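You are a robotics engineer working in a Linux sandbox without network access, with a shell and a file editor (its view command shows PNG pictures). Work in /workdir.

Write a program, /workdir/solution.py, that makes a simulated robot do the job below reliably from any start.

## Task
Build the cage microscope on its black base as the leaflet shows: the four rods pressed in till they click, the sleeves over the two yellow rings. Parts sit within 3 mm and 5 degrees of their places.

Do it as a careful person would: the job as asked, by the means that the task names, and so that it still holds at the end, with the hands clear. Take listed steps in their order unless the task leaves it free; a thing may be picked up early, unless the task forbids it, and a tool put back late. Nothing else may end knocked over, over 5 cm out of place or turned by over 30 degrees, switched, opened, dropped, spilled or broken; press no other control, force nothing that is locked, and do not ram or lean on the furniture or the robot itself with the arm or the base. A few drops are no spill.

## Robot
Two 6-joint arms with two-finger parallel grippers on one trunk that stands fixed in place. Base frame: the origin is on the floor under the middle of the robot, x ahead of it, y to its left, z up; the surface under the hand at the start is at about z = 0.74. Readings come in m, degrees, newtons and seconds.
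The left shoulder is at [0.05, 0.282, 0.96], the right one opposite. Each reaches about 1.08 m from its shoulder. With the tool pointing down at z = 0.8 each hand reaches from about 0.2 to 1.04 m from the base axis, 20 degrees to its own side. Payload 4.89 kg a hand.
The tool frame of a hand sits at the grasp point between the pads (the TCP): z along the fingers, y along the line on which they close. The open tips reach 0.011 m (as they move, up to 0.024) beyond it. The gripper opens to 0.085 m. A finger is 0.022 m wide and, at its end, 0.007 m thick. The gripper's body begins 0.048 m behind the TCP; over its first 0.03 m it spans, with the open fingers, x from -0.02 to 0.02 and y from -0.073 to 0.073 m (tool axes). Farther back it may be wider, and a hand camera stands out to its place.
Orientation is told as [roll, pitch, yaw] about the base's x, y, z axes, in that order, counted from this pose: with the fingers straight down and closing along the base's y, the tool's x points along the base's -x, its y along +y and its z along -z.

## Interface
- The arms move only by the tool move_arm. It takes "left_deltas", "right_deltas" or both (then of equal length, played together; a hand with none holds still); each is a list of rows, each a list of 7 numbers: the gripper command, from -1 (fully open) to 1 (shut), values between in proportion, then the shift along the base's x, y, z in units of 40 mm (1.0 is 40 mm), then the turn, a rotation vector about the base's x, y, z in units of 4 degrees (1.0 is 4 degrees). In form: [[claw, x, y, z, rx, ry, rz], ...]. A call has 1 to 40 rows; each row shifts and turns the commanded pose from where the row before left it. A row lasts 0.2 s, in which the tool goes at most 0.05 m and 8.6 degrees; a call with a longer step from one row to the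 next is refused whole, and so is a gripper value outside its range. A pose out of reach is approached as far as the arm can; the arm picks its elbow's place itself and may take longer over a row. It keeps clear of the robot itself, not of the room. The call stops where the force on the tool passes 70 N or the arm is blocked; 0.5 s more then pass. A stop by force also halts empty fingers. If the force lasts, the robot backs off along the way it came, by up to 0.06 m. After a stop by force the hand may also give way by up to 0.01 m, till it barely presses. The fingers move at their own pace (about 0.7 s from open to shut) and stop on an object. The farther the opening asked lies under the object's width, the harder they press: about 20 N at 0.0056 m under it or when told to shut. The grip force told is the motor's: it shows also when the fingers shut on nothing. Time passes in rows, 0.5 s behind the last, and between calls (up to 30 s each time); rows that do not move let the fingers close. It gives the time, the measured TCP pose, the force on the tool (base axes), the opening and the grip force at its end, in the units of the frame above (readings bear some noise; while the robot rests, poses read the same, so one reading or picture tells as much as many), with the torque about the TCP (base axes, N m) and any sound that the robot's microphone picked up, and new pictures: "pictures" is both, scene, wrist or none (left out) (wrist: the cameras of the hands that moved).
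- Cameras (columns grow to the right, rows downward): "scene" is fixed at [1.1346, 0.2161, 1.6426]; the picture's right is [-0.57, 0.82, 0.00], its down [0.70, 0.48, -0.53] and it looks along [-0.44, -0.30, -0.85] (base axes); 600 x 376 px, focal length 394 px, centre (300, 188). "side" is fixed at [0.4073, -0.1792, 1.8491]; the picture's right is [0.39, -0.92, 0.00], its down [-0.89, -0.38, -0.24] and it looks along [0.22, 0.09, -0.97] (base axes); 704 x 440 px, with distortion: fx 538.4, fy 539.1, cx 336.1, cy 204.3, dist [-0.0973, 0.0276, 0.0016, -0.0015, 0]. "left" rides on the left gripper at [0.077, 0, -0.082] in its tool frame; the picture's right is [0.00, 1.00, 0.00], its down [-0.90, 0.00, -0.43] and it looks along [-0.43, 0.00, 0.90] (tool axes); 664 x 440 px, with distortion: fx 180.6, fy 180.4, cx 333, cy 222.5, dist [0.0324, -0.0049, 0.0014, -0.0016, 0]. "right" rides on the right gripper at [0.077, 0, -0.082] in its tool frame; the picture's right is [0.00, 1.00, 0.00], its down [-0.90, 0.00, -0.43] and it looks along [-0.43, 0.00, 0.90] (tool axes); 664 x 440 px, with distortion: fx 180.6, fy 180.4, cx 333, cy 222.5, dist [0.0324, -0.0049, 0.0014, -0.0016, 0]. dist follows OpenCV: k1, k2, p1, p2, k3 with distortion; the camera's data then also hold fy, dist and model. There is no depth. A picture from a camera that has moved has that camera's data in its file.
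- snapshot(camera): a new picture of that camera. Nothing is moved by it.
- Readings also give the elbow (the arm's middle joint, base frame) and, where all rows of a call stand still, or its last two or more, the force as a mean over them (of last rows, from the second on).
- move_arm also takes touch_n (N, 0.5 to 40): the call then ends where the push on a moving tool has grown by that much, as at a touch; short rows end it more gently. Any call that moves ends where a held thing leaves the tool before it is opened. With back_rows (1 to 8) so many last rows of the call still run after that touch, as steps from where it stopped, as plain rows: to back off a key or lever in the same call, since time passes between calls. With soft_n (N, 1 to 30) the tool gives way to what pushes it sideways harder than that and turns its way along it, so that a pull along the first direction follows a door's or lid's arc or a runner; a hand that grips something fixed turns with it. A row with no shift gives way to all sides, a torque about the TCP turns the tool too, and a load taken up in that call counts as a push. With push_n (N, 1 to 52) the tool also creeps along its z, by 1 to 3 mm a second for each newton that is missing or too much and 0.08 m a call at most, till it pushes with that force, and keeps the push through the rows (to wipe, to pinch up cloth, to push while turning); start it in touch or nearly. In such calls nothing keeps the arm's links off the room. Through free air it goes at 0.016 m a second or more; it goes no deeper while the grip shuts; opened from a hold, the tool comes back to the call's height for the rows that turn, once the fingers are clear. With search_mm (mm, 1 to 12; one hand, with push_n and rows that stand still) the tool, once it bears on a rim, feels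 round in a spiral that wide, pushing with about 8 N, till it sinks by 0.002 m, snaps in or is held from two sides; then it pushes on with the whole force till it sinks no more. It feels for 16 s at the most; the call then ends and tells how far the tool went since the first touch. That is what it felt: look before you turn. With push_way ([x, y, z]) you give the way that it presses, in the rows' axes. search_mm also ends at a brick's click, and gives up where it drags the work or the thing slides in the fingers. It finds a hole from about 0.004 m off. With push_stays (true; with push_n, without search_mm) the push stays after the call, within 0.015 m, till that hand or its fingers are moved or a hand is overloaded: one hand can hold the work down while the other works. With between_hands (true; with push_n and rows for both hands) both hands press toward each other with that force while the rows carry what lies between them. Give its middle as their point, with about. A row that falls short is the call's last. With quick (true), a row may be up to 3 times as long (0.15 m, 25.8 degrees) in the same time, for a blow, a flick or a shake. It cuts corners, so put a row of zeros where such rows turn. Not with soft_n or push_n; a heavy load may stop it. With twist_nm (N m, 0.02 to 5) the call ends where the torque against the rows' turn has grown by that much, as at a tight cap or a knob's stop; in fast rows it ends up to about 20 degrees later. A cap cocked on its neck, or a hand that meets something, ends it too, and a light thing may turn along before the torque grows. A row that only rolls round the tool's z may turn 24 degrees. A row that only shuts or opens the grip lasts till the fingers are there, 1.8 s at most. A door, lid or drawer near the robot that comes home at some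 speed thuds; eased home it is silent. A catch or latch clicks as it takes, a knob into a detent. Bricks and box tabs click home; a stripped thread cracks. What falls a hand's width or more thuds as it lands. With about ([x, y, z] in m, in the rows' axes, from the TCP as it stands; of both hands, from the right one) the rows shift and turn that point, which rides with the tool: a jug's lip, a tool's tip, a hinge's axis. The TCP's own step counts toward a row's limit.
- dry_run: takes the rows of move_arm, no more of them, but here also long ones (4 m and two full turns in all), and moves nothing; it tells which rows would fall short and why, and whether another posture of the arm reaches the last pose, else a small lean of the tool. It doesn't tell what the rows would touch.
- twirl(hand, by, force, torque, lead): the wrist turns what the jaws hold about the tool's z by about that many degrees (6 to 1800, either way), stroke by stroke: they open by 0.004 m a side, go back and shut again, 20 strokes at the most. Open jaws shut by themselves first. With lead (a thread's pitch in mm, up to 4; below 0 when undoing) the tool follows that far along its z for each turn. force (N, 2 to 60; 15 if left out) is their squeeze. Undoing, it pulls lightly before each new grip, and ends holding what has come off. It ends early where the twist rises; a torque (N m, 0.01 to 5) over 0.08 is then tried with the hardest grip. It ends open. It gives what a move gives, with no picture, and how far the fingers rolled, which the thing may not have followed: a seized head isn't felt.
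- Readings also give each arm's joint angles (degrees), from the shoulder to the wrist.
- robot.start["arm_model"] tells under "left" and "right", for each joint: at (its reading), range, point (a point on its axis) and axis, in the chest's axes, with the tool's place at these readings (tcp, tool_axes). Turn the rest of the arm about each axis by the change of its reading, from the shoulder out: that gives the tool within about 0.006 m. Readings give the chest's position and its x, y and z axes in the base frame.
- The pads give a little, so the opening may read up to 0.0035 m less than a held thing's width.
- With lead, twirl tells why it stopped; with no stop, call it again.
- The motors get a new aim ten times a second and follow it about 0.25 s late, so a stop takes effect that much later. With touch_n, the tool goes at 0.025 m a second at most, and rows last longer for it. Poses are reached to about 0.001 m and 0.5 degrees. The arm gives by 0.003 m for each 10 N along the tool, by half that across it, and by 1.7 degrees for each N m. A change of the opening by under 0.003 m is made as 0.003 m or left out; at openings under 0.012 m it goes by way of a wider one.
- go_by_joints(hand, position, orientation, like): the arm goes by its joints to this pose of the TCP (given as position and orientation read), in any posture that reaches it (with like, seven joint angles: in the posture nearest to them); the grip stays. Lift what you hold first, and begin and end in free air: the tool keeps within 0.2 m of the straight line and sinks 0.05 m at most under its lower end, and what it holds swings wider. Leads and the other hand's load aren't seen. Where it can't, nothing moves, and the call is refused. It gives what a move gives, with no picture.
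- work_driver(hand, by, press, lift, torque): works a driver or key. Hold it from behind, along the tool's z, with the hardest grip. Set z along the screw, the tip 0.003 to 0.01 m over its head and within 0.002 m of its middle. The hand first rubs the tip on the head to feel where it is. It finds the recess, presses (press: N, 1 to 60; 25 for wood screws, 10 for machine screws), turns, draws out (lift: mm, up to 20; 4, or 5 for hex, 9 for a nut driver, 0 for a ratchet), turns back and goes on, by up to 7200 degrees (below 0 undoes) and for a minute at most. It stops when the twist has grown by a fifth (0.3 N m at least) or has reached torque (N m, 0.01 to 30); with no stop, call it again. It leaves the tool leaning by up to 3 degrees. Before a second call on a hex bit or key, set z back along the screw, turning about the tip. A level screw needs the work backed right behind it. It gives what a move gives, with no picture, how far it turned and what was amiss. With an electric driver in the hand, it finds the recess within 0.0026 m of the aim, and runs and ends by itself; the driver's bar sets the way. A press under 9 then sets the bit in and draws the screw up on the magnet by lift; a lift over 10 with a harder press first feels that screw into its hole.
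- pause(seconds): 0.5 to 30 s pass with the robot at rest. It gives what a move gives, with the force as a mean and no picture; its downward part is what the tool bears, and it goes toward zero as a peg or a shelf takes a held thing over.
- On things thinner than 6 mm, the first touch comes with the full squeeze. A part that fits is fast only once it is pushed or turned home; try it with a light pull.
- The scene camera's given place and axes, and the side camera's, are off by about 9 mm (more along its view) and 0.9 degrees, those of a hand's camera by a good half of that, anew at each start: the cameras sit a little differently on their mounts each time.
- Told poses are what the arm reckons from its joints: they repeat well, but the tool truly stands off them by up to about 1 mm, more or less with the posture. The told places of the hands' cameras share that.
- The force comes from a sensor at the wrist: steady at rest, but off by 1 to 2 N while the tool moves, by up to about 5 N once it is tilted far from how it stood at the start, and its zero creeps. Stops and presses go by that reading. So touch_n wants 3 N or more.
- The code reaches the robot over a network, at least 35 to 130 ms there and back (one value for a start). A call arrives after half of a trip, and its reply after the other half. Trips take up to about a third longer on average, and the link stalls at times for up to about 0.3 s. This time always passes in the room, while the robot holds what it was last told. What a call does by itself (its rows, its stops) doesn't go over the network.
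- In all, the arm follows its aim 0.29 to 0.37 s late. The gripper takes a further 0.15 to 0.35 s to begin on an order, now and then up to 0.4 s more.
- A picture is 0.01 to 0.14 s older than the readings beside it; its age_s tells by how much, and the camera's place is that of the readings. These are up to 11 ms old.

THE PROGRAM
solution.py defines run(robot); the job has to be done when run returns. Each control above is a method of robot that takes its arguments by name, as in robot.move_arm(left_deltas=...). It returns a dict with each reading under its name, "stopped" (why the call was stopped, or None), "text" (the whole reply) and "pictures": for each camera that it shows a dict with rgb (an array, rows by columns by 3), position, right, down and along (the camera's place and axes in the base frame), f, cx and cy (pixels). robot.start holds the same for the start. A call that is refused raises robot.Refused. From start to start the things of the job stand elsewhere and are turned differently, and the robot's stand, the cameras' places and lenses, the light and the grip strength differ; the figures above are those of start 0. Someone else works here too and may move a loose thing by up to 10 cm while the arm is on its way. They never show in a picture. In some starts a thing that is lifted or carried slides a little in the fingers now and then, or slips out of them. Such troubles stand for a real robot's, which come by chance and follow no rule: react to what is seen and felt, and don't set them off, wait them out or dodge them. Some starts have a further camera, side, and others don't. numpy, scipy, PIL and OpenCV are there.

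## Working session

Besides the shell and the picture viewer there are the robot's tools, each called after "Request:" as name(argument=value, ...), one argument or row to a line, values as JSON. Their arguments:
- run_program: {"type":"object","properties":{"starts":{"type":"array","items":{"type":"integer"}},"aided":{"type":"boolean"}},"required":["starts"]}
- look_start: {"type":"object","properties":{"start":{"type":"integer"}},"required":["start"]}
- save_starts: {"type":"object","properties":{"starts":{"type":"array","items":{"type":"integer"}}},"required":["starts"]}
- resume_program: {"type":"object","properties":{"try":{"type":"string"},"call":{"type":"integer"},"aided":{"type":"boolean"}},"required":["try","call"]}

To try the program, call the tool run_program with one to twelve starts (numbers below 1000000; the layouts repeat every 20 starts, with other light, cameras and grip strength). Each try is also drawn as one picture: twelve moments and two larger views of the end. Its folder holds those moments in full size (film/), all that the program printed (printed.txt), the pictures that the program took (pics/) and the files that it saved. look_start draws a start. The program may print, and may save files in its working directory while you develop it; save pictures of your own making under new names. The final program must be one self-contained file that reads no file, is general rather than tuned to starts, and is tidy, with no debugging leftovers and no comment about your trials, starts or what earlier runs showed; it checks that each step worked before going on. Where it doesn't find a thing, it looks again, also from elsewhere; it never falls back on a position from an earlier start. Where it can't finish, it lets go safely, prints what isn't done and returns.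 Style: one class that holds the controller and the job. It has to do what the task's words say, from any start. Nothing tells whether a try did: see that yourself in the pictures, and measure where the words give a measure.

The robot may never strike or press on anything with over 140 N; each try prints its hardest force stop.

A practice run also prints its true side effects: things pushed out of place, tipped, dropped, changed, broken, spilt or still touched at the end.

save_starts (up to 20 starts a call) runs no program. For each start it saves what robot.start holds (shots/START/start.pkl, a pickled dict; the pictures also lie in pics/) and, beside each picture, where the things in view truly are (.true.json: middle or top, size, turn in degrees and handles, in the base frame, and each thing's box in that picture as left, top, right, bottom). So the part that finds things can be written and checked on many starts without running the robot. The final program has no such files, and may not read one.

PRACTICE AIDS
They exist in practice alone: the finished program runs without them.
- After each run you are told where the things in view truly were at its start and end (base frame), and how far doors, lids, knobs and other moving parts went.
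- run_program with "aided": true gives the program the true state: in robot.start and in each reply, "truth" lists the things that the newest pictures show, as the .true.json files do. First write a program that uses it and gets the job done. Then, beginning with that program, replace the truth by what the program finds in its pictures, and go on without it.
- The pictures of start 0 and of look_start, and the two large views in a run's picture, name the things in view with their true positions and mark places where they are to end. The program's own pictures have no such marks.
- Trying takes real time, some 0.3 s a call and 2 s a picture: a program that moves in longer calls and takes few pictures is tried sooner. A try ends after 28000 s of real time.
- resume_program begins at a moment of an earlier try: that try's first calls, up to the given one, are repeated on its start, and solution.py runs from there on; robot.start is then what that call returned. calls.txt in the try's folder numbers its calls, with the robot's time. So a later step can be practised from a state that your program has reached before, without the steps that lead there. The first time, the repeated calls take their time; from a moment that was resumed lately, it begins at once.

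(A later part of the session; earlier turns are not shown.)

```bash
cd /workdir && cat dev/vis.py
```

```text
"""Builds the cage microscope of the leaflet on its black base.

Lengths are in mm and angles in degrees. A pose is (x, y, z, yaw, roll, pitch), of the tool's grasp
point or of a thing's middle; at pitch 0 the fingers point down and a thing stands upright. Things
are found by fitting their outlines to the wrist cameras' pictures, and fits are finished by touch.
"""
from collections import Counter
from contextlib import suppress
from functools import lru_cache
from itertools import product
from types import SimpleNamespace as Record

import cv2
import numpy as np
from scipy.optimize import least_squares
from scipy.spatial.transform import Rotation

TABLE, DECK, ROD_TOP = 740.0, 760.0, 880.0
LOOSE_TOP = TABLE + 54
PALM = 48
PITCHES = (-35, 55)  # how far the tool can lean over the table: towards its camera, and away from it
BAY = np.array([[-218, -470], [146, 535]])  # the free table top round the base; the leaflet stands behind it
# Where the cameras look from, told from the base: for a survey of one half of the bay, and for a second one.
SURVEYS = (((-130, 120), (-130, 360), (0, 360), (0, 120)), ((-190, 30), (-190, 240), (-60, 450), (50, 240), (50, 30)))
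HANDOVER = (540, 0, 990)
OTHER = {'left': 'right', 'right': 'left'}
PARKED = {'left': (450, 420, 1030, 0, 0, 0), 'right': (450, -420, 1030, 0, 0, 0)}

MIDDLE = (0, 0)
RINGS = [(20, -20), (-20, 20)]
ROD_HOLES = [(20, -20), (20, 20), (-20, -20), (-20, 20)]
RACK_HOLES = [(-67.5, 0), (-22.5, 0), (22.5, 0), (67.5, 0)]
RACK_TOP, RACK_FLOOR = TABLE + 36, TABLE + 6

# The leaflet: part, place on the base, and the heights of its foot over the deck where it enters and where it sits.
STEPS = [Record(name=name, place=place, rim=DECK + rim, seat=DECK + seat) for name, places, rim, seat in (
    ('lamp', [MIDDLE], 0, -15), ('diffuser', [MIDDLE], 11, 2.5), ('rod', ROD_HOLES, 0, -14),
    ('short sleeve', RINGS, 120, 0), ('green plate', [MIDDLE], 120, 25), ('cell', [MIDDLE], 35, 29),
    ('short sleeve', RINGS, 120, 35), ('red plate', [MIDDLE], 120, 60), ('objective', [MIDDLE], 70, 49),
    ('long sleeve', RINGS, 120, 70), ('blue plate', [MIDDLE], 120, 105), ('draw tube', [MIDDLE], 115, 101),
    ('eyepiece', [MIDDLE], 155, 137), ('cover', [MIDDLE], 177, 168)) for place in places]

# Ranges of log brightness, redness and blueness, all relative to the table.
COLOURS = {
    'black': ((-5, -0.10, -0.10), (-0.85, 0.06, 0.25)),
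    'dark': ((-5, -0.20, -0.03), (-0.50, 0.03, 0.60)),
    'slate': ((-5, -0.20, 0.05), (-0.50, 0.02, 0.60)),
    'grey': ((-0.55, -0.08, 0.09), (0.60, 0.00, 0.21)),
    'white': ((0.18, -0.09, 0.09), (1.00, 0.00, 0.22)),
    'steel': ((-0.55, -0.08, 0.09), (0.60, 0.00, 0.21)),
    'brass': ((-0.90, 0.10, -0.70), (0.30, 0.30, -0.33)),
    'yellow': ((-0.50, 0.02, -0.80), (0.50, 0.20, -0.20)),
    'wood': ((-0.80, 0.10, -0.42), (0.05, 0.24, -0.15)),
    'orange': ((-0.90, 0.34, -0.85), (0.10, 0.66, -0.42)),
    'red': ((-1.20, 0.45, -0.55), (0.00, 1.40, -0.10)),
    'green': ((-1.30, -0.75, -0.30), (-0.10, -0.28, 0.10)),
    'blue': ((-1.20, -0.40, 0.50), (0.05, -0.14, 1.10)),
    'purple': ((-1.00, 0.07, 0.25), (0.00, 0.30, 0.70)),
}
COLOUR_SLACK = np.array([0.25, 0.06, 0.07])
NO_COLOUR = np.full((2, 3), 9)
UP = np.array([0, 0, 1, 0, 0, 0.0])


# ---------------------------------------------------------------- geometry

def pose_at(xy, z, yaw=0, roll=0, pitch=0):
    return np.array([xy[0], xy[1], z, yaw, roll, pitch], float)


def spin(yaw, roll=0, pitch=0):
    return Rotation.from_euler('ZXY', np.transpose([yaw, roll, pitch]), degrees=True).as_matrix()


def tool_axes(*angles):
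    return spin(*angles) * [-1, 1, -1]


def angles_along(axis):
    """The yaw, roll and pitch that point a thing's top this way."""
    x, y, z = np.transpose(axis)
    return np.degrees(np.transpose([np.arctan2(y, x), 0 * z, np.arctan2(np.hypot(x, y), z)]))


def advanced(pose, by):
    """The pose shifted on the level, the way of its yaw."""
    return pose + by * np.r_[spin(pose[3])[:, 0], 0, 0, 0]


def turn_between(first, second):
    return Rotation.from_matrix(second @ first.T).as_rotvec(degrees=True)


def apart(first, second):
    return np.linalg.norm(np.asarray(first)[..., :2] - np.asarray(second)[..., :2], axis=-1)


def unit(vectors):
    return vectors / (np.linalg.norm(vectors, axis=-1, keepdims=True) + 1e-9)


def lattice(*ranges):
    return np.stack(np.meshgrid(*ranges, indexing='ij'), -1)


def level_grid(low, high, step, z):
    return lattice(np.arange(low[0], high[0], step), np.arange(low[1], high[1], step), [z])[:, :, 0]


def circle(radius, middle=MIDDLE, corners=36):
    angle = np.arange(corners) * 2 * np.pi / corners
    return np.c_[np.cos(angle), np.sin(angle)] * radius + middle


def rectangle(length, width):
    corners = np.array([[1, -1], [1, 1], [-1, 1], [-1, -1], [1, -1]]) * [length / 2, width / 2]
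    return np.vstack([np.linspace(a, b, int(np.abs(b - a).max() / 3), endpoint=False)
                      for a, b in zip(corners, corners[1:])])


def raised(flat, z=0.0):
    return np.c_[flat, np.full(len(flat), z)]


def upright(heights):
    """Points on the z axis."""
    return np.outer(heights, UP[:3])


def placed(points, poses):
    """Points (n, 3) carried to a pose, or to each of several."""
    return points @ np.swapaxes(spin(*poses[..., 3:].T), -1, -2) + poses[..., None, :3]


def spot_on(pose, place):
    return placed(raised([place]), pose)[0, :2]


def climb(score, best, span, rounds, steps=7):
    """Coarse-to-fine grid search for the pose with the highest score."""
    for _ in range(rounds):
        offsets = lattice(*(np.linspace(-s, s, steps) if s else [0] for s in span))
        trials = best + offsets.reshape(-1, len(span))
        values = score(trials)
        best, span, steps = trials[values.argmax()], np.array(span) * 2.4 / (steps - 1), 7
    return best, values.max()


# ---------------------------------------------------------------- the hand's shape

def tip_reach(gap):
    """How far the finger tips stand out beyond the TCP."""
    return np.sqrt(57.5 ** 2 - (gap / 2 - 5.5) ** 2) - 33


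def hand_blocks(gap):
    """The hand in its tool frame, as blocks of eight corners: fingers, palm, camera and wrist."""
    tip, inner = tip_reach(gap), gap / 2
    finger = [[(11, inner, inner + 7.5, tip), (11, inner, inner + 13, tip - 6)],
              [(11, inner, inner + 13, tip - 6), (11, inner, inner + 13, tip - 32)],
              [(14, inner, inner + 24, tip - 30), (19.5, 5, 56 + inner * 0.45, -PALM)]]
    blocks = [[(x, side * y, z) for half, near, far, z in ends for x in (-half, half) for y in (near, far)]
              for ends in finger for side in (-1, 1)]
    for xs, ys, zs in (((-20, 20), (-73, 73), (-PALM, -84)), ((-57, 100), (-46, 46), (-84, -130)),
                       ((-48, 48), (-48, 48), (-130, -280))):
        blocks.append([(x, y, z) for z in zs for x in xs for y in ys])
    return np.array(blocks, float)


@lru_cache
def hand_points(gap, blocks=None):
    """Points all over the hand's surface, or over its first few blocks."""
    points = []
    for block in hand_blocks(gap)[:blocks].reshape(-1, 2, 2, 2, 3):
        shares = [np.linspace((1, 0), (0, 1), int(np.abs(np.diff(block, axis=k)).max() / 6) + 2) for k in range(3)]
        solid = np.einsum('ai,bj,ck,ijkx->abcx', *shares, block)
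        points += [solid.take((0, -1), axis=k).reshape(-1, 3) for k in range(3)]
    return np.vstack(points)


# ---------------------------------------------------------------- the things' shapes

def prism(outline, bottom, top, side=None, face=None, solid=True):
    """One piece of a shape: a solid, or else a band painted round one. A number as outline is a diameter."""
    outline = circle(outline / 2, corners=12 + 4 * int(outline / 4)) if np.isscalar(outline) else outline
    return Record(outline=outline, bottom=bottom, top=top, side=side, face=face or side, solid=solid)


def mark(outline, height, colour=None):
    """A piece that is drawn on an end face."""
    return prism(outline, height, height, colour, solid=False)


def edges_of(piece):
    """A piece's edges: the ends, a point within, the two faces' normals and colours, and whether it is a rim."""
    start, stop = piece.outline, np.roll(piece.outline, -1, 0)
    sides = list(zip(start, stop, unit(raised((stop - start) @ [[0, -1], [1, 0]]))))
    level = (piece.bottom + piece.top) / 2
    core = (*start.mean(0), level)
    if piece.top == piece.bottom:
        way = (0, 0, 1 if level else -1)
        return [(((*a, level), (*b, level)), core, (way, way), (piece.face, None), True) for a, b, _ in sides]
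    if not piece.solid:
        return [(((*a, z), (*b, z)), (*(a + b) / 2, level), (out, out), (piece.side, None), True)
                for z in (piece.bottom, piece.top) for a, b, out in sides]
    levels = np.linspace(piece.bottom, piece.top, int((piece.top - piece.bottom) / 3) + 2)
    rims = [(((*a, z), (*b, z)), core, ((0, 0, way), out), (piece.face, piece.side), True)
            for z, way in ((piece.top, 1), (piece.bottom, -1)) for a, b, out in sides]
    flanks = [(((*a, low), (*a, high)), core, (sides[k - 1][2], out), (piece.side, piece.side), False)
              for k, (a, _, out) in enumerate(sides) for low, high in zip(levels, levels[1:])]
    return rims + flanks


def kind(width, height, bite, shape, period=0, tilts=(0, 90, 180), two_ended=False):
    """A kind of thing, held by its top bite mm. It looks the same every period degrees, or is round.

    It can rest at each of the tilts. A two-ended one is the same upside down.
    """
    middle = np.array([0, 0, height / 2])
    edges = [(k, *edge) for k, piece in enumerate(shape) for edge in edges_of(piece)]
    owner, ends, core, normals, colours, rim = (np.array(column) for column in zip(*edges))
    edges = Record(owner=owner, ends=ends - middle, core=core - middle, normals=normals, colours=colours, rim=rim)
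    solids = [np.vstack([raised(piece.outline, piece.bottom), raised(piece.outline, piece.top)]) - middle
              for piece in shape if piece.solid]
    tilts = [tilt for tilt in tilts if tilt < 180 or not two_ended]
    return Record(width=width, height=height, bite=bite, shape=shape, period=period, two_ended=two_ended,
                  tilts=tilts, solids=solids, corners=np.vstack(solids), edges=edges)


def block(length, width, height, colour=None):
    return kind(width, height, min(0.75 * height, 22), [prism(rectangle(length, width), 0, height, colour)], period=180)


def plate(colour):
    holes = [mark(outline, z) for z in (0, 10) for outline in (20.3, *(circle(3.3, hole, 12) for hole in ROD_HOLES))]
    return kind(54, 10, 8, [prism(rectangle(54, 54), 0, 10, colour), *holes], period=90, two_ended=True)


def sleeve(height, side, face):
    shape = [prism(14, 0, height - 0.6, side, face), mark(6.5, 0), mark(6.5, height - 0.6)]
    return kind(14, height, 15, shape, two_ended=True)


KINDS = {
    'base': kind(110, 20, 0, [prism(rectangle(110, 110), 0, 20), prism(rectangle(24, 152), 0, 6)]),
    'rack': block(175, 30, 35.7, 'wood'),
    'stand': block(170, 40, 18, 'wood'),
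    'rod': kind(6, 134, 65, [prism(6, 0.8, 133.2), mark(4.4, 0), mark(4.4, 134)], tilts=(90,), two_ended=True),
    'lamp': kind(24, 26, 9, [prism(24, 0, 26, 'brass'), mark(17.4, 26, 'white'), mark(5.2, 26)]),
    'diffuser': kind(30.5, 11, 9, [prism(30.5, 0, 10.2, None, 'white'), mark(24.8, 0)]),
    'short sleeve': sleeve(25, 'black', 'slate'),
    'long sleeve': sleeve(35, 'brass', 'brass'),
    'green plate': plate('green'),
    'red plate': plate('red'),
    'blue plate': plate('blue'),
    'cell': kind(26.7, 15, 4.5, [prism(26.7, 6, 15, 'purple'), prism(20, 0, 6, 'purple'), mark(16.2, 15, 'white')],
                 tilts=(0, 61, 90, 180)),
    'objective': kind(26.3, 33, 11, [prism(26.3, 20, 33, None, 'steel'), prism(20, 1, 20),
                                     prism(20.4, 6.8, 9.3, 'yellow', solid=False),
                                     mark(17.6, 33, 'dark'), mark(10, 33)], tilts=(0, 79, 180)),
    'draw tube': kind(29.7, 54, 22, [prism(29.7, 14, 53.3, 'black', 'slate'), prism(20, 0, 14, 'black'),
                                     mark(23.2, 53.3)]),
    'eyepiece': kind(28.3, 40, 19, [prism(28.3, 18, 40, 'grey'), prism(23, 0, 18),
                                    mark(21.8, 40, 'slate'), mark(14.8, 40)]),
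    'cover': kind(35.3, 12, 10, [prism(35.3, 0, 11.1, 'orange'), mark(29, 0)]),
}
PARTS = list(dict.fromkeys(step.name for step in STEPS))


def thing(name, pose, score=1.0):
    return Record(name=name, kind=KINDS[name], pose=np.array(pose, float), score=score, loose=True, rough=False)


def changed(record, **changes):
    return Record(**{**vars(record), **changes})


def resting(name, xy, floor, yaw=0, tilt=0):
    lowest = (KINDS[name].corners @ spin(0, 0, tilt)[2]).min() if tilt else -KINDS[name].height / 2
    return thing(name, pose_at(xy, floor - lowest, yaw, 0, tilt))


def axis_of(item):
    return spin(*item.pose[3:])[:, 2]


def upended(item):
    """A thing's pose, told with no roll if it is round."""
    return item.pose if item.kind.period else np.r_[item.pose[:3], angles_along(axis_of(item))]


def stands(item):
    return not item.pose[4:].any()


def socketed(item):
    """Whether it is a rod that stands in a hole."""
    return item.name == 'rod' and stands(item)


def movable(item):
    return item.loose and item.name in PARTS and not socketed(item)


def has_heading(item):
    return item.pose[5] % 180 != 0 or item.kind.period > 0


def bodies_of(things):
    return [placed(solid, item.pose) for item in things for solid in item.kind.solids]


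def height_map(things, base, margin):
    """A function that tells how high the things and the room stand at points, all grown sideways by the margin."""
    corner, cell = base[:2] - [500, 800], 2.0
    x, y, _ = np.moveaxis(level_grid((-500, -800), (500, 800), cell, 0), -1, 0)
    heights = TABLE + np.clip(1.5 * (x - BAY[1, 0]), 0, 270)
    heights[(x > BAY[1, 0] + 40) & (y > 100)] = TABLE + 270
    heights[y < BAY[0, 1]] = np.where(x > 55, TABLE + 140, TABLE + 14)[y < BAY[0, 1]]
    for body in bodies_of(things):
        outline = cv2.convexHull(((body[:, :2] - corner) / cell)[:, ::-1].round().astype(np.int32))
        cover = cv2.fillConvexPoly(np.zeros(heights.shape, np.uint8), outline, 1)
        heights = np.maximum(heights, cover * body[:, 2].max())
    size = 2 * int(margin / cell) + 1
    heights = cv2.dilate(heights, cv2.getStructuringElement(cv2.MORPH_ELLIPSE, (size, size)))

    def height_at(points):
        index = np.clip(((points[..., :2] - corner) / cell).round().astype(int), 0, np.array(heights.shape) - 1)
        return heights[index[..., 0], index[..., 1]]
    return height_at


# ---------------------------------------------------------------- pictures

def project(view, points):
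    local = (points - view.origin) @ view.axes.T
    x, y = np.moveaxis(np.clip(local[..., :2] / np.maximum(local[..., 2:], 1.0), -2.2, 2.2), -1, 0)
< truncated lines 338-425 >
...middle) for middle in middles for r in (7.3, 8.3, 9.3)]))
        return lambda poses: sample(yellow, project(view, placed(points, poses))).mean(1)

    base, _ = climb(ring_score(RINGS), base, (24, 24, 0, 0, 0, 0), 1, steps=33)
    middles = []
    for ring in RINGS:
        pose, level = climb(ring_score([MIDDLE]), pose_at(spot_on(base, ring), DECK), (3, 3, 0, 0, 0, 0), 5)
        along = sample(yellow * view.clear, [project(view, placed(raised(circle(8.3)), pose))])
        if level < 25 or along.min() < 0.4 * level:
            return None
        middles.append(project(view, pose[:3]))
    return middles


def calibrate(views, base):
    """The camera's mount and the base's pose that best explain the rings in all views, and the misfit in pixels."""
    seen = [(view, pixels) for view in views if (pixels := find_rings(view, base)) is not None]

    def misfit(x):
        middles = placed(raised(RINGS, 0.2), pose_at(x[6:8], DECK, x[8]))
        return np.concatenate([(project(mounted(view, x[:6]), middles) - pixels).ravel() for view, pixels in seen]
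                              + [x[:6] / 60])

    result = least_squares(misfit, np.r_[np.zeros(6), base[[0, 1, 3]]], loss='soft_l1', f_scale=0.3)
    spread = np.sqrt(np.mean(result.fun ** 2)) if len(seen) >= 5 else np.inf
    return result.x[:6], pose_at(result.x[6:8], DECK, result.x[8]), spread


# ---------------------------------------------------------------- fitting shapes to pictures

def contour(view, item, above=0):
    """The edges of a thing that show in the view, from some height up: middles, normals, colours within and weights."""
    edges, solids, axes = item.kind.edges, item.kind.solids, spin(*item.pose[3:])
    eye = (view.origin - item.pose[:3]) @ axes
    facing = np.einsum('nij,nj->ni', edges.normals, eye - edges.ends[:, 0]) > 0
    outline = facing[:, 0] != facing[:, 1]
    shown = outline | (edges.rim & facing[:, 0])
    owner, ends, facing, outline = edges.owner[shown], edges.ends[shown], facing[shown], outline[shown]
    points = ends.mean(1)
    first, last = (project(view, placed(ends[:, k], item.pose)) for k in (0, 1))
    middle = (first + last) / 2
    length = apart(first, last) * (sample(view.clear, [middle])[0] > 0.99) * (placed(points, item.pose)[:, 2] > above)
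    normal = unit(last - first) @ [[0, -1], [1, 0]]
    normal *= np.sign((normal * (middle - project(view, placed(edges.core[shown], item.pose)))).sum(1))[:, None]
    face, outer, hidden = edges.normals[shown, 0], outline.copy(), False
    for k, solid in enumerate(solids):
        rim, z = (owner == k) & outline, points[:, 2]
        covered = (owner != k) & (((middle[:, None] - middle[rim]) * normal[rim]).sum(-1).max(1, initial=-1) < 0)
        outer &= ~covered
        hidden |= covered & np.where(z < eye[2], z <= solid[:, 2].min(), z >= solid[:, 2].max())
    outer |= (owner >= len(solids)) & ~hidden & (face @ unit(eye) > 0.4)
    crisp = ~hidden & (face @ axes[2] * edges.rim[shown] > -0.7)
    names = np.where(facing[:, 0], *edges.colours[shown].T)
    names[(names == 'steel') & (axes[2, 2] < 0.7)] = None  # unless it faces up, steel mirrors the table
    low, high = np.moveaxis([COLOURS.get(name, NO_COLOUR) for name in names], 1, 0)
    return Record(view=view, points=points, normal=normal, low=low, high=high,
                  coloured=length * outer * names.astype(bool), crisp=length * crisp)


def colour_score(contours, poses):
    """The share of the contours that has the right colour inside, and another or a much lighter one outside."""
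    total = 0
    for c in contours:
        pixels = project(c.view, placed(c.points, poses))
        inner, outer = (sample(c.view.tint, pixels + d * c.normal) for d in (-1.5, 2.5))
        same_shade = np.clip(1.6 - 4 * (outer[..., 0] - inner[..., 0]), 0, 1)
        total = total + (likeness(inner, c.low, c.high) - likeness(outer, c.low, c.high) * same_shade) @ c.coloured
    return total / (sum(c.coloured.sum() for c in contours) + 10)


def edge_gain(contours, poses, noise=0.1):
    """How much the contours explain: the sum of the steps of colour across them, less what noise would give."""
    total = 0
    for c in contours:
        pixels = project(c.view, placed(c.points, poses))
        step = sample(c.view.soft, pixels + 0.6 * c.normal) - sample(c.view.soft, pixels - 0.6 * c.normal)
        total = total + (np.linalg.norm(step, axis=-1) ** 0.7 - noise) @ c.crisp
    return total


def edge_score(contours, poses):
    """The mean step of colour across the contours."""
    return edge_gain(contours, poses, 0) / (sum(c.crisp.sum() for c in contours) + 10)


def outline_score(contours, poses):
    """The edges' score. Gleams on the flank of a thing that is not upright mislead that, so there colour has a say."""
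    return edge_score(contours, poses) + (0.15 * colour_score(contours, poses) if poses[:, 4:].any() else 0)


def ridge_score(contours, poses):
    """The share of a rod's length at which the views show a line, less the share at which it runs on beyond.

    A standing rod mirrors what is round it, lighter or darker. A fallen rod mirrors the ceiling, which is bluer.
    """
    fallen = poses[:, 4:].any()
    stations = np.r_[-82, -76, -71, np.linspace(-64, 64, 18), 71, 76, 82][0 if fallen else 8:]
    axis = placed(upright(stations), poses)
    way, inside = unit(axis[:, -1:] - axis[:, :1]), np.abs(stations) < 67
    total, count = 0, 0
    for view in (c.view for c in contours):
        pixels = project(view, axis)
        across = project(view, axis + unit(np.cross(way, axis - view.origin))) - pixels
        line = np.array([sample(view.soft, pixels + d * across) for d in (-5.2, -1.6, 0, 1.6, 5.2)])
        if fallen:
            sheen = line @ [-0.7, 0, 1]
            ridge = np.tanh(np.maximum(sheen[1:4].mean(0) - sheen[::4].max(0), 0) / 0.06)
        else:
            contrast = ((line[1:4] - line[0]) * (line[1:4] - line[4])).sum(-1)
            ridge = np.tanh(np.sqrt(np.maximum(contrast, 0)) / 0.07).mean(0)
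        weight = sample(view.clear, pixels)
        total = total + (ridge * weight) @ np.where(inside, 1, -2)
        count = count + (0.3 + 0.7 * weight) @ inside
    return total / count


def presence(item):
    return ridge_score if item.name == 'rod' else colour_score


def fit(views, item, score, shift=(0, 0, 0), turn=(0, 0, 0), rounds=1, steps=7, above=0):
    """The thing shifted and turned, by so much at most, to where it scores best in the views."""
    contours = [contour(view, item, above) for view in views]
    return thing(item.name, *climb(lambda poses: score(contours, poses), item.pose, (*shift, *turn), rounds, steps))


def slide(views, item, score, reach, rounds):
    """The same for a thing that stays as it rests, and only slides and turns on its support."""
    return fit(views, item, score, (reach, reach, 0), (2 * reach * has_heading(item), 0, 0), rounds)


def tumble(views, item, score, reaches):
    """The same for a thing that may lean on others in any way."""
    for reach in reaches:
        item = fit(views, item, score, shift=[reach] * 3, rounds=2)
        item = fit(views, item, score, turn=[reach * 90 / max(item.kind.width, item.kind.height)] * 3, rounds=2)
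    return item


def rests_near(views, name, spot, tilts, reach):
    """For each way to rest, the best pose by colour near a spot on a support; on its side, either way round."""
    found = []
    for tilt in tilts:
        period = 360 if tilt % 180 else KINDS[name].period
        tries = [fit(views, resting(name, spot, spot[2], yaw, tilt), colour_score, (reach, reach, 0),
                     steps=2 * int(reach / 3) + 1) for yaw in range(0, period or 1, 20)]
        best, *others = sorted(tries, key=lambda item: -item.score)
        reverse = [item for item in others if axis_of(item)[:2] @ axis_of(best)[:2] < -0.1 and not item.kind.two_ended]
        found += [slide(views, item, colour_score, 4, 3) for item in [best, *reverse[:1]]]
    return found


def nearest_views(views, point, count=4):
    """The nearest of the views that show a point well."""
    around = [point[:3] + raised(circle(20))]
    shown = [view for view in views if apart(view.origin, point) < 300
             and sample(view.clear, project(view, np.array(around))).mean() > 0.55]
    return sorted(shown, key=lambda view: np.linalg.norm((view.origin - point[:3]) * [1, 1, 0.5]))[:count]


def colour_spots(views, grid, colours, blur):
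    """The cells of a grid where the views agree on a patch of these colours, the clearest first."""
    votes, voters = 0, 1e-12
    for view in views:
        pixels = project(view, grid)
        weight = sample(view.clear, pixels) / np.linalg.norm(grid - view.origin, axis=-1) ** 3
        tint = sample(view.tint, pixels)
        votes = votes + weight * np.max([likeness(tint, *COLOURS[colour]) for colour in colours], axis=0)
        voters = voters + weight
    votes = cv2.GaussianBlur(votes / voters, (0, 0), blur) - 0.5 * cv2.GaussianBlur(votes / voters, (0, 0), 3 * blur)
    peaks = (votes > 0.15) & (votes == cv2.dilate(votes, np.ones((9, 9))))
    return [tuple(cell) for cell in np.argwhere(peaks)[np.argsort(-votes[peaks])]]


def sightings(views, name, ground, fallen):
    """Every place where the views may show such a thing: standing on the table, or fallen anywhere on the ground."""
    sought, spots = KINDS[name], []
    tops = {piece.face for piece in sought.shape}
    bodies = {colour for piece in sought.shape[:len(sought.solids)] for colour in (piece.side, piece.face)}
    blur = max(sought.width, np.ptp(sought.corners[:, 0]) / 2) / 8
    for height, colours in ((sought.height, tops), (min(sought.width, sought.height) / 2, bodies)):
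        cells = colour_spots(views, ground + [0, 0, height], colours - {None}, blur)
        for spot in [ground[cell] for cell in cells if fallen or ground[cell][2] <= TABLE][:12]:
            if all(np.linalg.norm(spot - other) > 7 for other in spots):
                spots.append(spot)
    if fallen and 'black' in bodies:
        spots += [spot for spot in ground[::9, ::9].reshape(-1, 3) if spot[2] == DECK]
    tilts, reach = sought.tilts if fallen else [0], 30 if sought.period == 180 else 12
    return [item for spot in spots if len(near := nearest_views(views, spot)) > 1
            for item in rests_near(near, name, spot, tilts, reach)]


def fallen_rods(views, ground):
    """Every place where the views may show a fallen rod: a line in one view, raised at both ends till all agree."""
    grid, found = level_grid(ground[0, 0], ground[-1, -1], 1.0, TABLE + 8), []
    levels = lattice(*[np.r_[3:26:2.5, 28:60:4]] * 2).reshape(-1, 2, 1) + TABLE
    for view in views:
        pixels = project(view, grid)
        image = np.clip(sample(view.soft, pixels)[..., 2] * 160, 0, 255) * (apart(grid, view.origin) < 260)
        lines = cv2.createLineSegmentDetector().detect(image.astype(np.uint8))[0]
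        for line in lines.reshape(-1, 2, 2)[..., ::-1] if lines is not None else []:
            ends = raised(line) + grid[0, 0]
            if apart(*ends) < 25 or len(near := nearest_views(views, ends.mean(0))) < 2:
                continue
            guess = thing('rod', np.r_[ends.mean(0), angles_along(ends[1] - ends[0])])
            seen = fit([view], guess, ridge_score, (4, 4, 0))
            if seen.score > 0.15:
                rays = ends - ends.mean(0) + seen.pose[:3] - view.origin
                lifted = view.origin + rays * (levels - view.origin[2]) / rays[:, 2:]
                axes = unit(lifted[:, 1] - lifted[:, 0])
                poses = np.vstack([np.c_[lifted.mean(1) + along * axes, angles_along(axes)]
                                   for along in range(-48, 49, 16)])
                poses = poses[poses[:, 2] - 67 * np.abs(np.cos(np.radians(poses[:, 5]))) > TABLE]
                best = poses[ridge_score([Record(view=other) for other in near], poses).argmax()]
                found.append(tumble(near, thing('rod', best), ridge_score, (6, 4, 2)))
    return found


def refine(views, item):
    """A resting thing's exact place."""
    for reach in (2.5, 1.0):
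        item = slide(views, item, ridge_score if item.name == 'rod' else outline_score, reach, 2)
    return item


def identify(views, hunch, floors):
    """The poses that may explain close views of a hunch, the best first: at rest on one of the floors, or leaning."""
    if hunch.name == 'rod':
        shifts = lattice(*[np.arange(-4, 5, 2)] * 2, np.arange(-45, 46, 3)).reshape(-1, 3)
        poses = np.c_[placed(shifts, hunch.pose), np.tile(hunch.pose[3:], (len(shifts), 1))]
        hunch = thing('rod', poses[ridge_score([Record(view=view) for view in views], poses).argmax()])
        level = [slide(views, resting('rod', hunch.pose, z, upended(hunch)[3], 90), ridge_score, 6, 3) for z in floors]
        leaning = [tumble(views, hunch, ridge_score, (6, 4, 2, 1))]
    else:
        spots = [np.r_[hunch.pose[:2], z] for z in floors]
        level = [item for spot in spots for item in rests_near(views, hunch.name, spot, hunch.kind.tilts, 15)]
        leaning = [tumble(views, item, colour_score, (8, 6, 4)) for item in level]
        leaning = [tumble(views, item, outline_score, (3, 2, 1)) for item in leaning]
    found = [refine(views, item) for item in level] + leaning
    for k, item in enumerate(found):
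        item.score = fit(views, item, presence(item)).score
        gain, doubt = (50, 0.92) if item.name == 'rod' else (fit(views, item, edge_gain).score, 0.8)
        item.evidence = max(item.score, 0) * gain * (1 if k < len(level) else doubt)
    return sorted(found, key=lambda item: -item.evidence)


def foot_offset(view, foot, ahead):
    """How far along a level direction a hanging rod's foot is from this point, going by where its line ends."""
    shifts, heights = np.arange(-15, 15, 0.2), np.arange(1, 12)
    edge = foot + np.outer(shifts + 2.5, ahead)[:, None]
    rod, beyond = (sample(view.soft, project(view, edge + upright(way * heights))).mean(1) for way in (1, -1))
    return shifts[np.linalg.norm(rod - beyond, axis=-1).argmax()]


def shows_seated(view, part):
    """Whether the view shows a part at its seat, and not clearly better anywhere above it.

    A black sleeve on the black base shows by hiding the far side of its yellow ring.
    """
    if part.pose[2] - part.kind.height / 2 == DECK:
        ring = raised(circle(8.3, corners=72))
        ahead, aside, _ = (ring @ spin(angles_along(part.pose[:3] - view.origin)[0])).T
        yellow = sample(yellowness(view), [project(view, ring + np.r_[part.pose[:2], DECK])])[0]
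        behind = (ahead > 0) & (np.abs(np.abs(aside) - 5) < 0.8)
        return yellow.max() > 25 and yellow[behind].mean() < 0.42 * yellow.max()
    seated, *higher = (fit([view], thing(part.name, part.pose + up * UP), colour_score, (1, 1, 0), steps=3).score
                       for up in range(0, 25, 6))
    return seated > max(0.2, max(higher) - 0.2)
```

```bash
cd /workdir && sed -n 296,470p dev/job.py
```

```text
        """Whether such a thing is known at this place already, or has too often failed to be there."""
        spent = [(other, 1) for other in self.loose(item.name)] + self.doubts
        return sum(doubt for other, doubt in spent
                   if other.name == item.name and np.linalg.norm((item.pose - other.pose)[:3]) < 20) >= 1

    def supports(self):
        return [item for item in self.things if item.name in ('base', 'rack', 'stand') or 'plate' in item.name]

    def uncluttered(self, views, sought=None):
        """The views less the known things, but for the one sought and those that others can lie on."""
        spared = [sought, *self.supports()]
        clutter = bodies_of([item for item in self.things if not any(item is other for other in spared)])
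        return [masked(view, clutter) for view in views]

    def ground(self):
        grid = level_grid(*(BAY + self.base['right'][:2]), 2.5, TABLE)
        grid[..., 2] = height_map(self.supports(), self.base['right'], 0)(grid)
        return grid

    def plausible(self, found):
        """The things found that score fairly and have their cores clear of the leaflet, the base and the rack."""
        height_at = height_map([item for item in self.things if item.name in ('base', 'rack')], self.base['right'], 0)
        cores = [placed(0.6 * item.kind.corners, item.pose) for item in found]
        return [item for item, core in zip(found, cores) if item.score > 0.25 and (height_at(core) < core[:, 2]).all()
                and item.pose[0] < self.base['right'][0] + BAY[1, 0] - 16]

    def find_standing(self, views, names, least):
        """Takes up the lacking things of these kinds that plainly stand on the table."""
        views, ground = self.uncluttered(views), self.ground()
        found = [item for name in names if self.lacking(name) for item in sightings(views, name, ground, fallen=False)]
        for item in sorted(found, key=lambda item: -item.score):
            if item.score > least and self.lacking(item.name) and self.heights(2)(item.pose) <= TABLE:
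                self.things.append(item)

    def find_standing_rods(self, views, least):
        holes = [(spot_on(rack.pose, place), RACK_FLOOR) for rack in self.loose('rack') for place in RACK_HOLES]
        holes += [(spot_on(self.base['right'], step.place), step.seat) for step in self.todo[:1] if step.name == 'rod']
        for rod in (resting('rod', *hole) for hole in holes):
            near = nearest_views(views, rod.pose)
            if self.lacking('rod') and len(near) > 1 and not self.ruled_out(rod):
                if fit(near, rod, ridge_score, (3, 3, 0), rounds=2).score > least:
                    self.things.append(rod)

    def find_fallen(self, views, name):
        """Looks closely at the likeliest places for a lacking thing that may rest anywhere and anyhow."""
        views, ground = self.uncluttered(views), self.ground()
        hunches = fallen_rods(views, ground) if name == 'rod' else sightings(views, name, ground, fallen=True)
        hunches = sorted(self.plausible(hunches), key=lambda item: -item.score)
        for _ in range(3):
            hunches = [item for item in hunches if not self.ruled_out(item)]
            if hunches and self.lacking(name):
                self.inspect(hunches[0])

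    def inspect(self, hunch, floors=None):
        """Looks at a hunch from three sides. A place that shows nothing is not looked at again."""
        self.things.append(hunch)
        try:
            self.use_for(hunch.pose)
            views = []
            for yaw in (-80, 0, 80):
                self.travel(pose_at(hunch.pose, hunch.pose[2] + 60, yaw))
                views.append(self.look())
        finally:
            self.discard(hunch)
        height_at = height_map(self.supports(), self.base['right'], 0)
        floors = floors or np.unique(height_at(hunch.pose[:2] + circle(12)).round())
        found = self.plausible(identify(self.uncluttered(views), hunch, floors))
        found = [item for item in found if item.evidence > 10]
        self.things += found[:1]
        if not found:
            self.doubts.append((hunch, 1))

    def take_stock(self, views):
        """Strikes the things that the views show to be gone from their places, and seeks all that are lacking."""
        for item in [item for item in self.things if item.loose and not socketed(item)]:
            near = nearest_views(self.uncluttered(views, item), item.pose)
            if len(near) > 1 and slide(near, item, presence(item), 3, 2).score < 0.5 * item.score:
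                self.discard(item)
        if self.lacking('rack'):
            self.things = [item for item in self.things if not (item.loose and socketed(item))]
        self.find_standing(views, ('rack', 'stand'), 0.5)
        self.find_standing_rods(views, 0.5)
        for name in PARTS:
            if self.lacking(name):
                self.find_fallen(views, name)

    def search(self, name, point=None):
        """Looks round a point, then all over the bay and again from elsewhere, till no such thing is lacking."""
        if point is not None:
            self.use_for(point)
            self.take_stock([self.look_from(point[:2] + offset, 985) for offset in ((-70, -70), (-70, 70), (30, 0))])
        for spots in SURVEYS:
            if self.lacking(name):
                self.take_stock(self.survey('left', spots) + self.survey('right', spots))

    def find(self, name):
        """A loose thing of this kind: one that has fallen first, else the nearest to the base."""
        if not self.loose(name):
            self.doubts = []
        for _ in range(3):
            if not self.loose(name):
                self.search(name)
        if not self.loose(name):
            raise LookupError(f'no {name} is to be seen')
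        goal = self.shoulder['right'] if name == 'rod' else self.base['right']
        return min(self.loose(name), key=lambda item: (stands(item), apart(item.pose, goal)))

    # ------------------------------------------------------------ taking things

    def held_axis(self):
        """The way that the held thing's top points, in the tool frame."""
        return tool_axes(0).T @ spin(0, 0, self.held.lean)[:, 2]

    def load(self):
        """Points of the held thing, in the tool frame."""
        sought = self.held.item.kind
        points = np.vstack([sought.corners + [0, 0, sought.height / 2], upright(np.arange(0, sought.height, 8))])
        return self.held.foot + points @ spin(0, 0, self.held.lean).T @ tool_axes(0)

    def foot(self):
        position, axes = self.tool()
        return position + axes @ self.held.foot

    def pose_with_foot_at(self, xy, z, yaw, tilt=0):
        angles = yaw, 0, (tilt - self.held.lean + 180) % 360 - 180
        axes = self.tool()[1] if np.abs(self.here()[3:] - angles).max() < 0.01 else tool_axes(*angles)
        return np.r_[np.r_[xy[:2], z] - axes @ self.held.foot, angles]

    def entry(self, hand, step):
        """The upright tool's pose with a step's part just over the place where it enters."""
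        sought = KINDS[step.name]
        yaw = self.base[hand][3] + 45 * np.sign(step.place[0] * step.place[1])
        z = step.rim + 35 + sought.height - sought.bite + tip_reach(sought.width)
        return pose_at(spot_on(self.base[hand], step.place), z, yaw)

    def reaches(self, hand, step):
        return self.beyond_reach(hand, self.entry(hand, step)) < (-10 if step.name == 'rod' else 0)

    def plan_grasp(self, item, step):
        """The hand and the grip that leave most room and make least trouble."""
        plans = []
        for way, (hand, side) in product(grips(item), (('left', 1), ('right', -1))):
            beyond = max(self.strain(hand, way.pose + 35 * UP), 0)
            across = max((self.base[hand][1] - way.pose[1]) * side, 0)
            handed_on = way.ready and not self.reaches(OTHER[hand] if item.name == 'rod' else hand, step)
            failures = sum(np.abs(way.pose - former).max() < 20 for former in self.tried)
            cost = way.trouble + 300 * beyond + 250 * failures + 100 * handed_on + 5 * (hand != self.hand)
            plans.append((cost + across / 10 + abs(way.pose[3]) / 10 + abs(way.pose[5]) / 2, hand, way))
        maps = [(self.heights(margin, item), weight) for margin, weight in ((0, 600), (2, 200), (4, 60), (8, 30))]
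        maps.append((height_map([other for other in self.things if not movable(other)], self.base['right'], 0), 2000))
        best = np.inf, None, None
        for cost, hand, way in sorted(plans, key=lambda plan: plan[0]):
            for height_at, weight in maps:
                if cost < best[0]:
                    cost += weight * np.clip(self.depth(hand_points(way.gap), way.pose, height_at) / 2, 0, 1)
            best = min(best, (cost, hand, way), key=lambda plan: plan[0])
        return best[1:]

    def close_on(self, item, pitch):
        """Shuts the fingers on a thing and notes how it sits in them."""
        position, axes = self.tool()
        self.grip(0)
        if item.rough and self.opening() > 4:
            item.kind.width = self.opening()
        if abs(self.opening() - item.kind.width) > 1.2:
            self.doubts.append((item, 1 if socketed(item) else 0.5))
            raise RuntimeError(f'the fingers missed the {item.name}')
        foot = item.pose[:3] - axis_of(item) * item.kind.height / 2
        foot = (foot - position) @ axes * [1, 0, 1]
        self.held = Record(item=item, foot=foot, lean=item.pose[5] - pitch, unsure=False)

    def holds(self):
        return self.held and abs(self.opening() - self.held.item.kind.width) < 2

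    def check_hold(self):
```

```bash
cd /workdir && sed -n 470,630p dev/job.py
```

```text
    def check_hold(self):
        if not self.holds():
            raise RuntimeError(f'the {self.held.item.name} has left the fingers')

    def make_room(self, item, step):
        """Moves the loose parts aside that lie on a thing, or that even the best grip on it would meet."""
        _, way = self.plan_grasp(item, step)

        def meets(things):
            return self.depth(hand_points(way.gap), way.pose, height_map(things, self.base['right'], 0)) > 1

        for other in [other for other in self.things if movable(other) and other is not item]:
            on_top = apart(other.pose, item.pose) < item.kind.width / 2 and other.pose[2] > item.pose[2]
            if on_top or meets([other]) and not meets([]):
                self.pick(other, step)
                self.set_down()

    def confirm(self, item, pose):
        """The thing's exact pose as seen with the tool at this pose, or None if it does not show where it was."""
        self.travel(pose)
        views = [self.look()]
        seen = slide(views, item, presence(item), 7, 3)
        if seen.score < 0.4 * item.score or np.linalg.norm(np.cross((seen.pose - item.pose)[:3], axis_of(item))) > 5:
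            return None
        return refine(views, seen).pose

    def pick(self, item, step):
        """Takes a thing from where it rests, going by a close view of it. True if it needs no other grip after."""
        hand, way = self.plan_grasp(item, step)
        self.use(hand)
        self.grip(way.gap)
        self.tried.append(way.pose)
        seen = self.confirm(item, way.pose + 35 * UP)
        if seen is None:  # a finger may hide it
            seen = self.confirm(item, pose_at(item.pose, item.pose[2] + 60, way.pose[3] - np.copysign(45, way.pose[3])))
            if seen is not None:
                self.travel(way.pose + 35 * UP)
        self.discard(item)
        if seen is None:
            self.tried.pop()
            self.doubts.append((item, 0.5))
            raise RuntimeError(f'the {item.name} is not where it was')
        for pose in (way.pose, way.held.pose):
            pose[:3] = seen[:3] + spin(seen[3] - item.pose[3]) @ (pose - item.pose)[:3]
            pose[3] += seen[3] - item.pose[3]
        away = np.r_[spin(*way.pose[3:5])[:, 2], 0, 0, 0]
        if self.move(way.pose + 25 * away, step=5, touch=6) or self.move(way.pose, step=5, touch=5):
            if self.here()[2] > way.pose[2] + 2:
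                raise RuntimeError(f'something is in the way to the {item.name}')
            self.rise(0.7)
        if item.name == 'rod':  # so thin a thing is only caught with the tips right down on its support
            self.rise(-4, step=1, touch=3)
        self.close_on(way.held, way.pose[5])
        self.tried.pop()
        self.move(self.here() + 20 * away, step=10)
        self.check_hold()
        return way.ready

    def grip_rod(self, rod, yaw):
        """Comes down over a standing rod, the tool leaning as the rod does, and shuts the fingers on it."""
        pose = grasp(thing('rod', np.r_[rod.pose[:3], yaw, rod.pose[4:]]), rod.pose[5])
        self.move(pose_at(pose, self.here()[2], *pose[3:]))
        if self.move(pose, step=5, touch=5):
            raise RuntimeError('something is in the way to the rod')
        self.close_on(rod, rod.pose[5])

    def draw_rod(self, rod, hand):
        """Draws a rod from the rack, and feels sideways whether it has come clear."""
        self.use(hand)
        self.grip(24)
        views = []
        for yaw in (70, 0):
            self.travel(pose_at(rod.pose, ROD_TOP + 36, yaw))
            views.append(self.look())
        rack = self.find('rack')
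        seen = slide(views, rack, colour_score, 5, 2)
        if seen.score < 0.4 * rack.score:
            raise RuntimeError('the rack is not where it was')
        rack.pose = refine(views, seen).pose
        hole = min((spot_on(rack.pose, place) for place in RACK_HOLES), key=lambda xy: apart(xy, rod.pose))
        top = fit(views, resting('rod', hole, RACK_FLOOR), edge_score, (6, 6, 0), rounds=4, steps=15, above=ROD_TOP - 8)
        lean = (top.pose[0] - hole[0]) / (ROD_TOP - RACK_TOP + 10)
        self.discard(rod)
        self.grip_rod(thing('rod', pose_at(hole + [47 * lean, 0], rod.pose[2], pitch=np.degrees(lean))), 0)
        self.rise(70, step=12)
        self.check_hold()
        over = self.here()
        if self.move(over - [0, 10, 0, 0, 0, 0], step=5, touch=4):
            self.move(over)
            self.rise(-70, step=3, touch=4)
            self.leave_rod(hole, RACK_FLOOR)
            raise RuntimeError('the rod has slid back into the rack')

    def hand_over(self):
        """Turns a rod that is held across the fingers upright and gives its top to the other hand."""
        giver, yaw = self.hand, -30 if self.hand == 'left' else 30
        self.travel(pose_at(HANDOVER, 900, yaw))
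        self.move(pose_at(HANDOVER, HANDOVER[2], yaw), pose_at(HANDOVER, HANDOVER[2], yaw, 0, -90), rest=2)
        self.check_hold()
        held, rod = self.held, resting('rod', self.foot(), self.foot()[2])
        self.hand, self.held, above = OTHER[giver], None, rod.pose[2] + 105
        try:
            self.grip(24)
            self.move(self.here(above), pose_at(rod.pose, above))
            self.grip_rod(rod, 0)
        except RuntimeError:
            self.grip(24)
            self.move(self.here(above), pose_at(PARKED[self.hand], above))
            self.hand, self.held = giver, held
            raise
        self.hand, self.held.unsure = giver, True
        try:
            self.grip(24)
            self.move(advanced(self.here(), -50), np.array(PARKED[giver], float))
        finally:
            self.hand = OTHER[giver]
        self.check_hold()

    # ------------------------------------------------------------ setting things down

    def release(self, item, loose=True):
        """Lets go of the held thing, which then rests as given."""
        held, self.held = self.held.item, None
        self.things.append(changed(item, score=min(held.score, 0.7), loose=loose))
        self.grip(max(held.kind.width + 5, 14))

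    def lower_to(self, z, press=5):
        """Lowers the held thing till its foot is at this height or meets something. True at a touch."""
        if self.foot()[2] - z > 14 and self.rise(z + 10 - self.foot()[2], step=3, touch=press + 3):
            return True
        return self.rise(z - self.foot()[2], step=1, touch=press)

    def free_spots(self):
        """Spots on the table that both hands reach, the roomiest and nearest first."""
        grid = level_grid(*(self.base['right'][:2] + [(-170, -260), (100, 260)]), 10, TABLE)
        room = cv2.distanceTransform((self.heights(4)(grid) <= TABLE).astype(np.uint8), cv2.DIST_L2, 5) * 10
        worth = np.minimum(room, 75) - apart(grid, self.here()) / 30
        return [spot for spot in grid.reshape(-1, 3)[np.argsort(-worth.ravel())][:400]
                if all(self.strain(hand, pose_at(spot, 900)) < -20 for hand in PARKED)]

    def roomiest(self, spots, poses_for):
        """The spot and yaw with room for the hand in all of poses_for(spot, yaw), and for its load in the first."""
        points, height_at = hand_points(round(self.held.item.kind.width + 11)), self.heights(6)
        best = np.inf, None, None
        for spot, yaw in product(spots, (0, 30, -30, 60, -60, 90, -90, 120, -120)):
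            poses = poses_for(spot, yaw)
            cost = max(self.depth(self.load(), poses[0], height_at) - 3,
                       *(self.depth(points, pose, height_at) - 3 for pose in poses),
                       *(self.strain(self.hand, pose + 35 * UP) + 15 for pose in poses))
            best = min(best, (cost, spot, yaw), key=lambda choice: choice[0])
            if cost <= 0:
                break
        return best

    def set_down(self):
        """Sets the held thing on a free spot, as near upright as the wrist allows and ready to be taken again."""
        item, lean = self.held.item, self.held.lean
        if item.name == 'rod' and abs(item.pose[5]) < 30 and not item.rough:
            return self.return_rod()
        tilt, pitch = best_rest(item, lean)
        sunk = self.depth(self.load(), pose_at(MIDDLE, TABLE, pitch=pitch), lambda points: TABLE)
```

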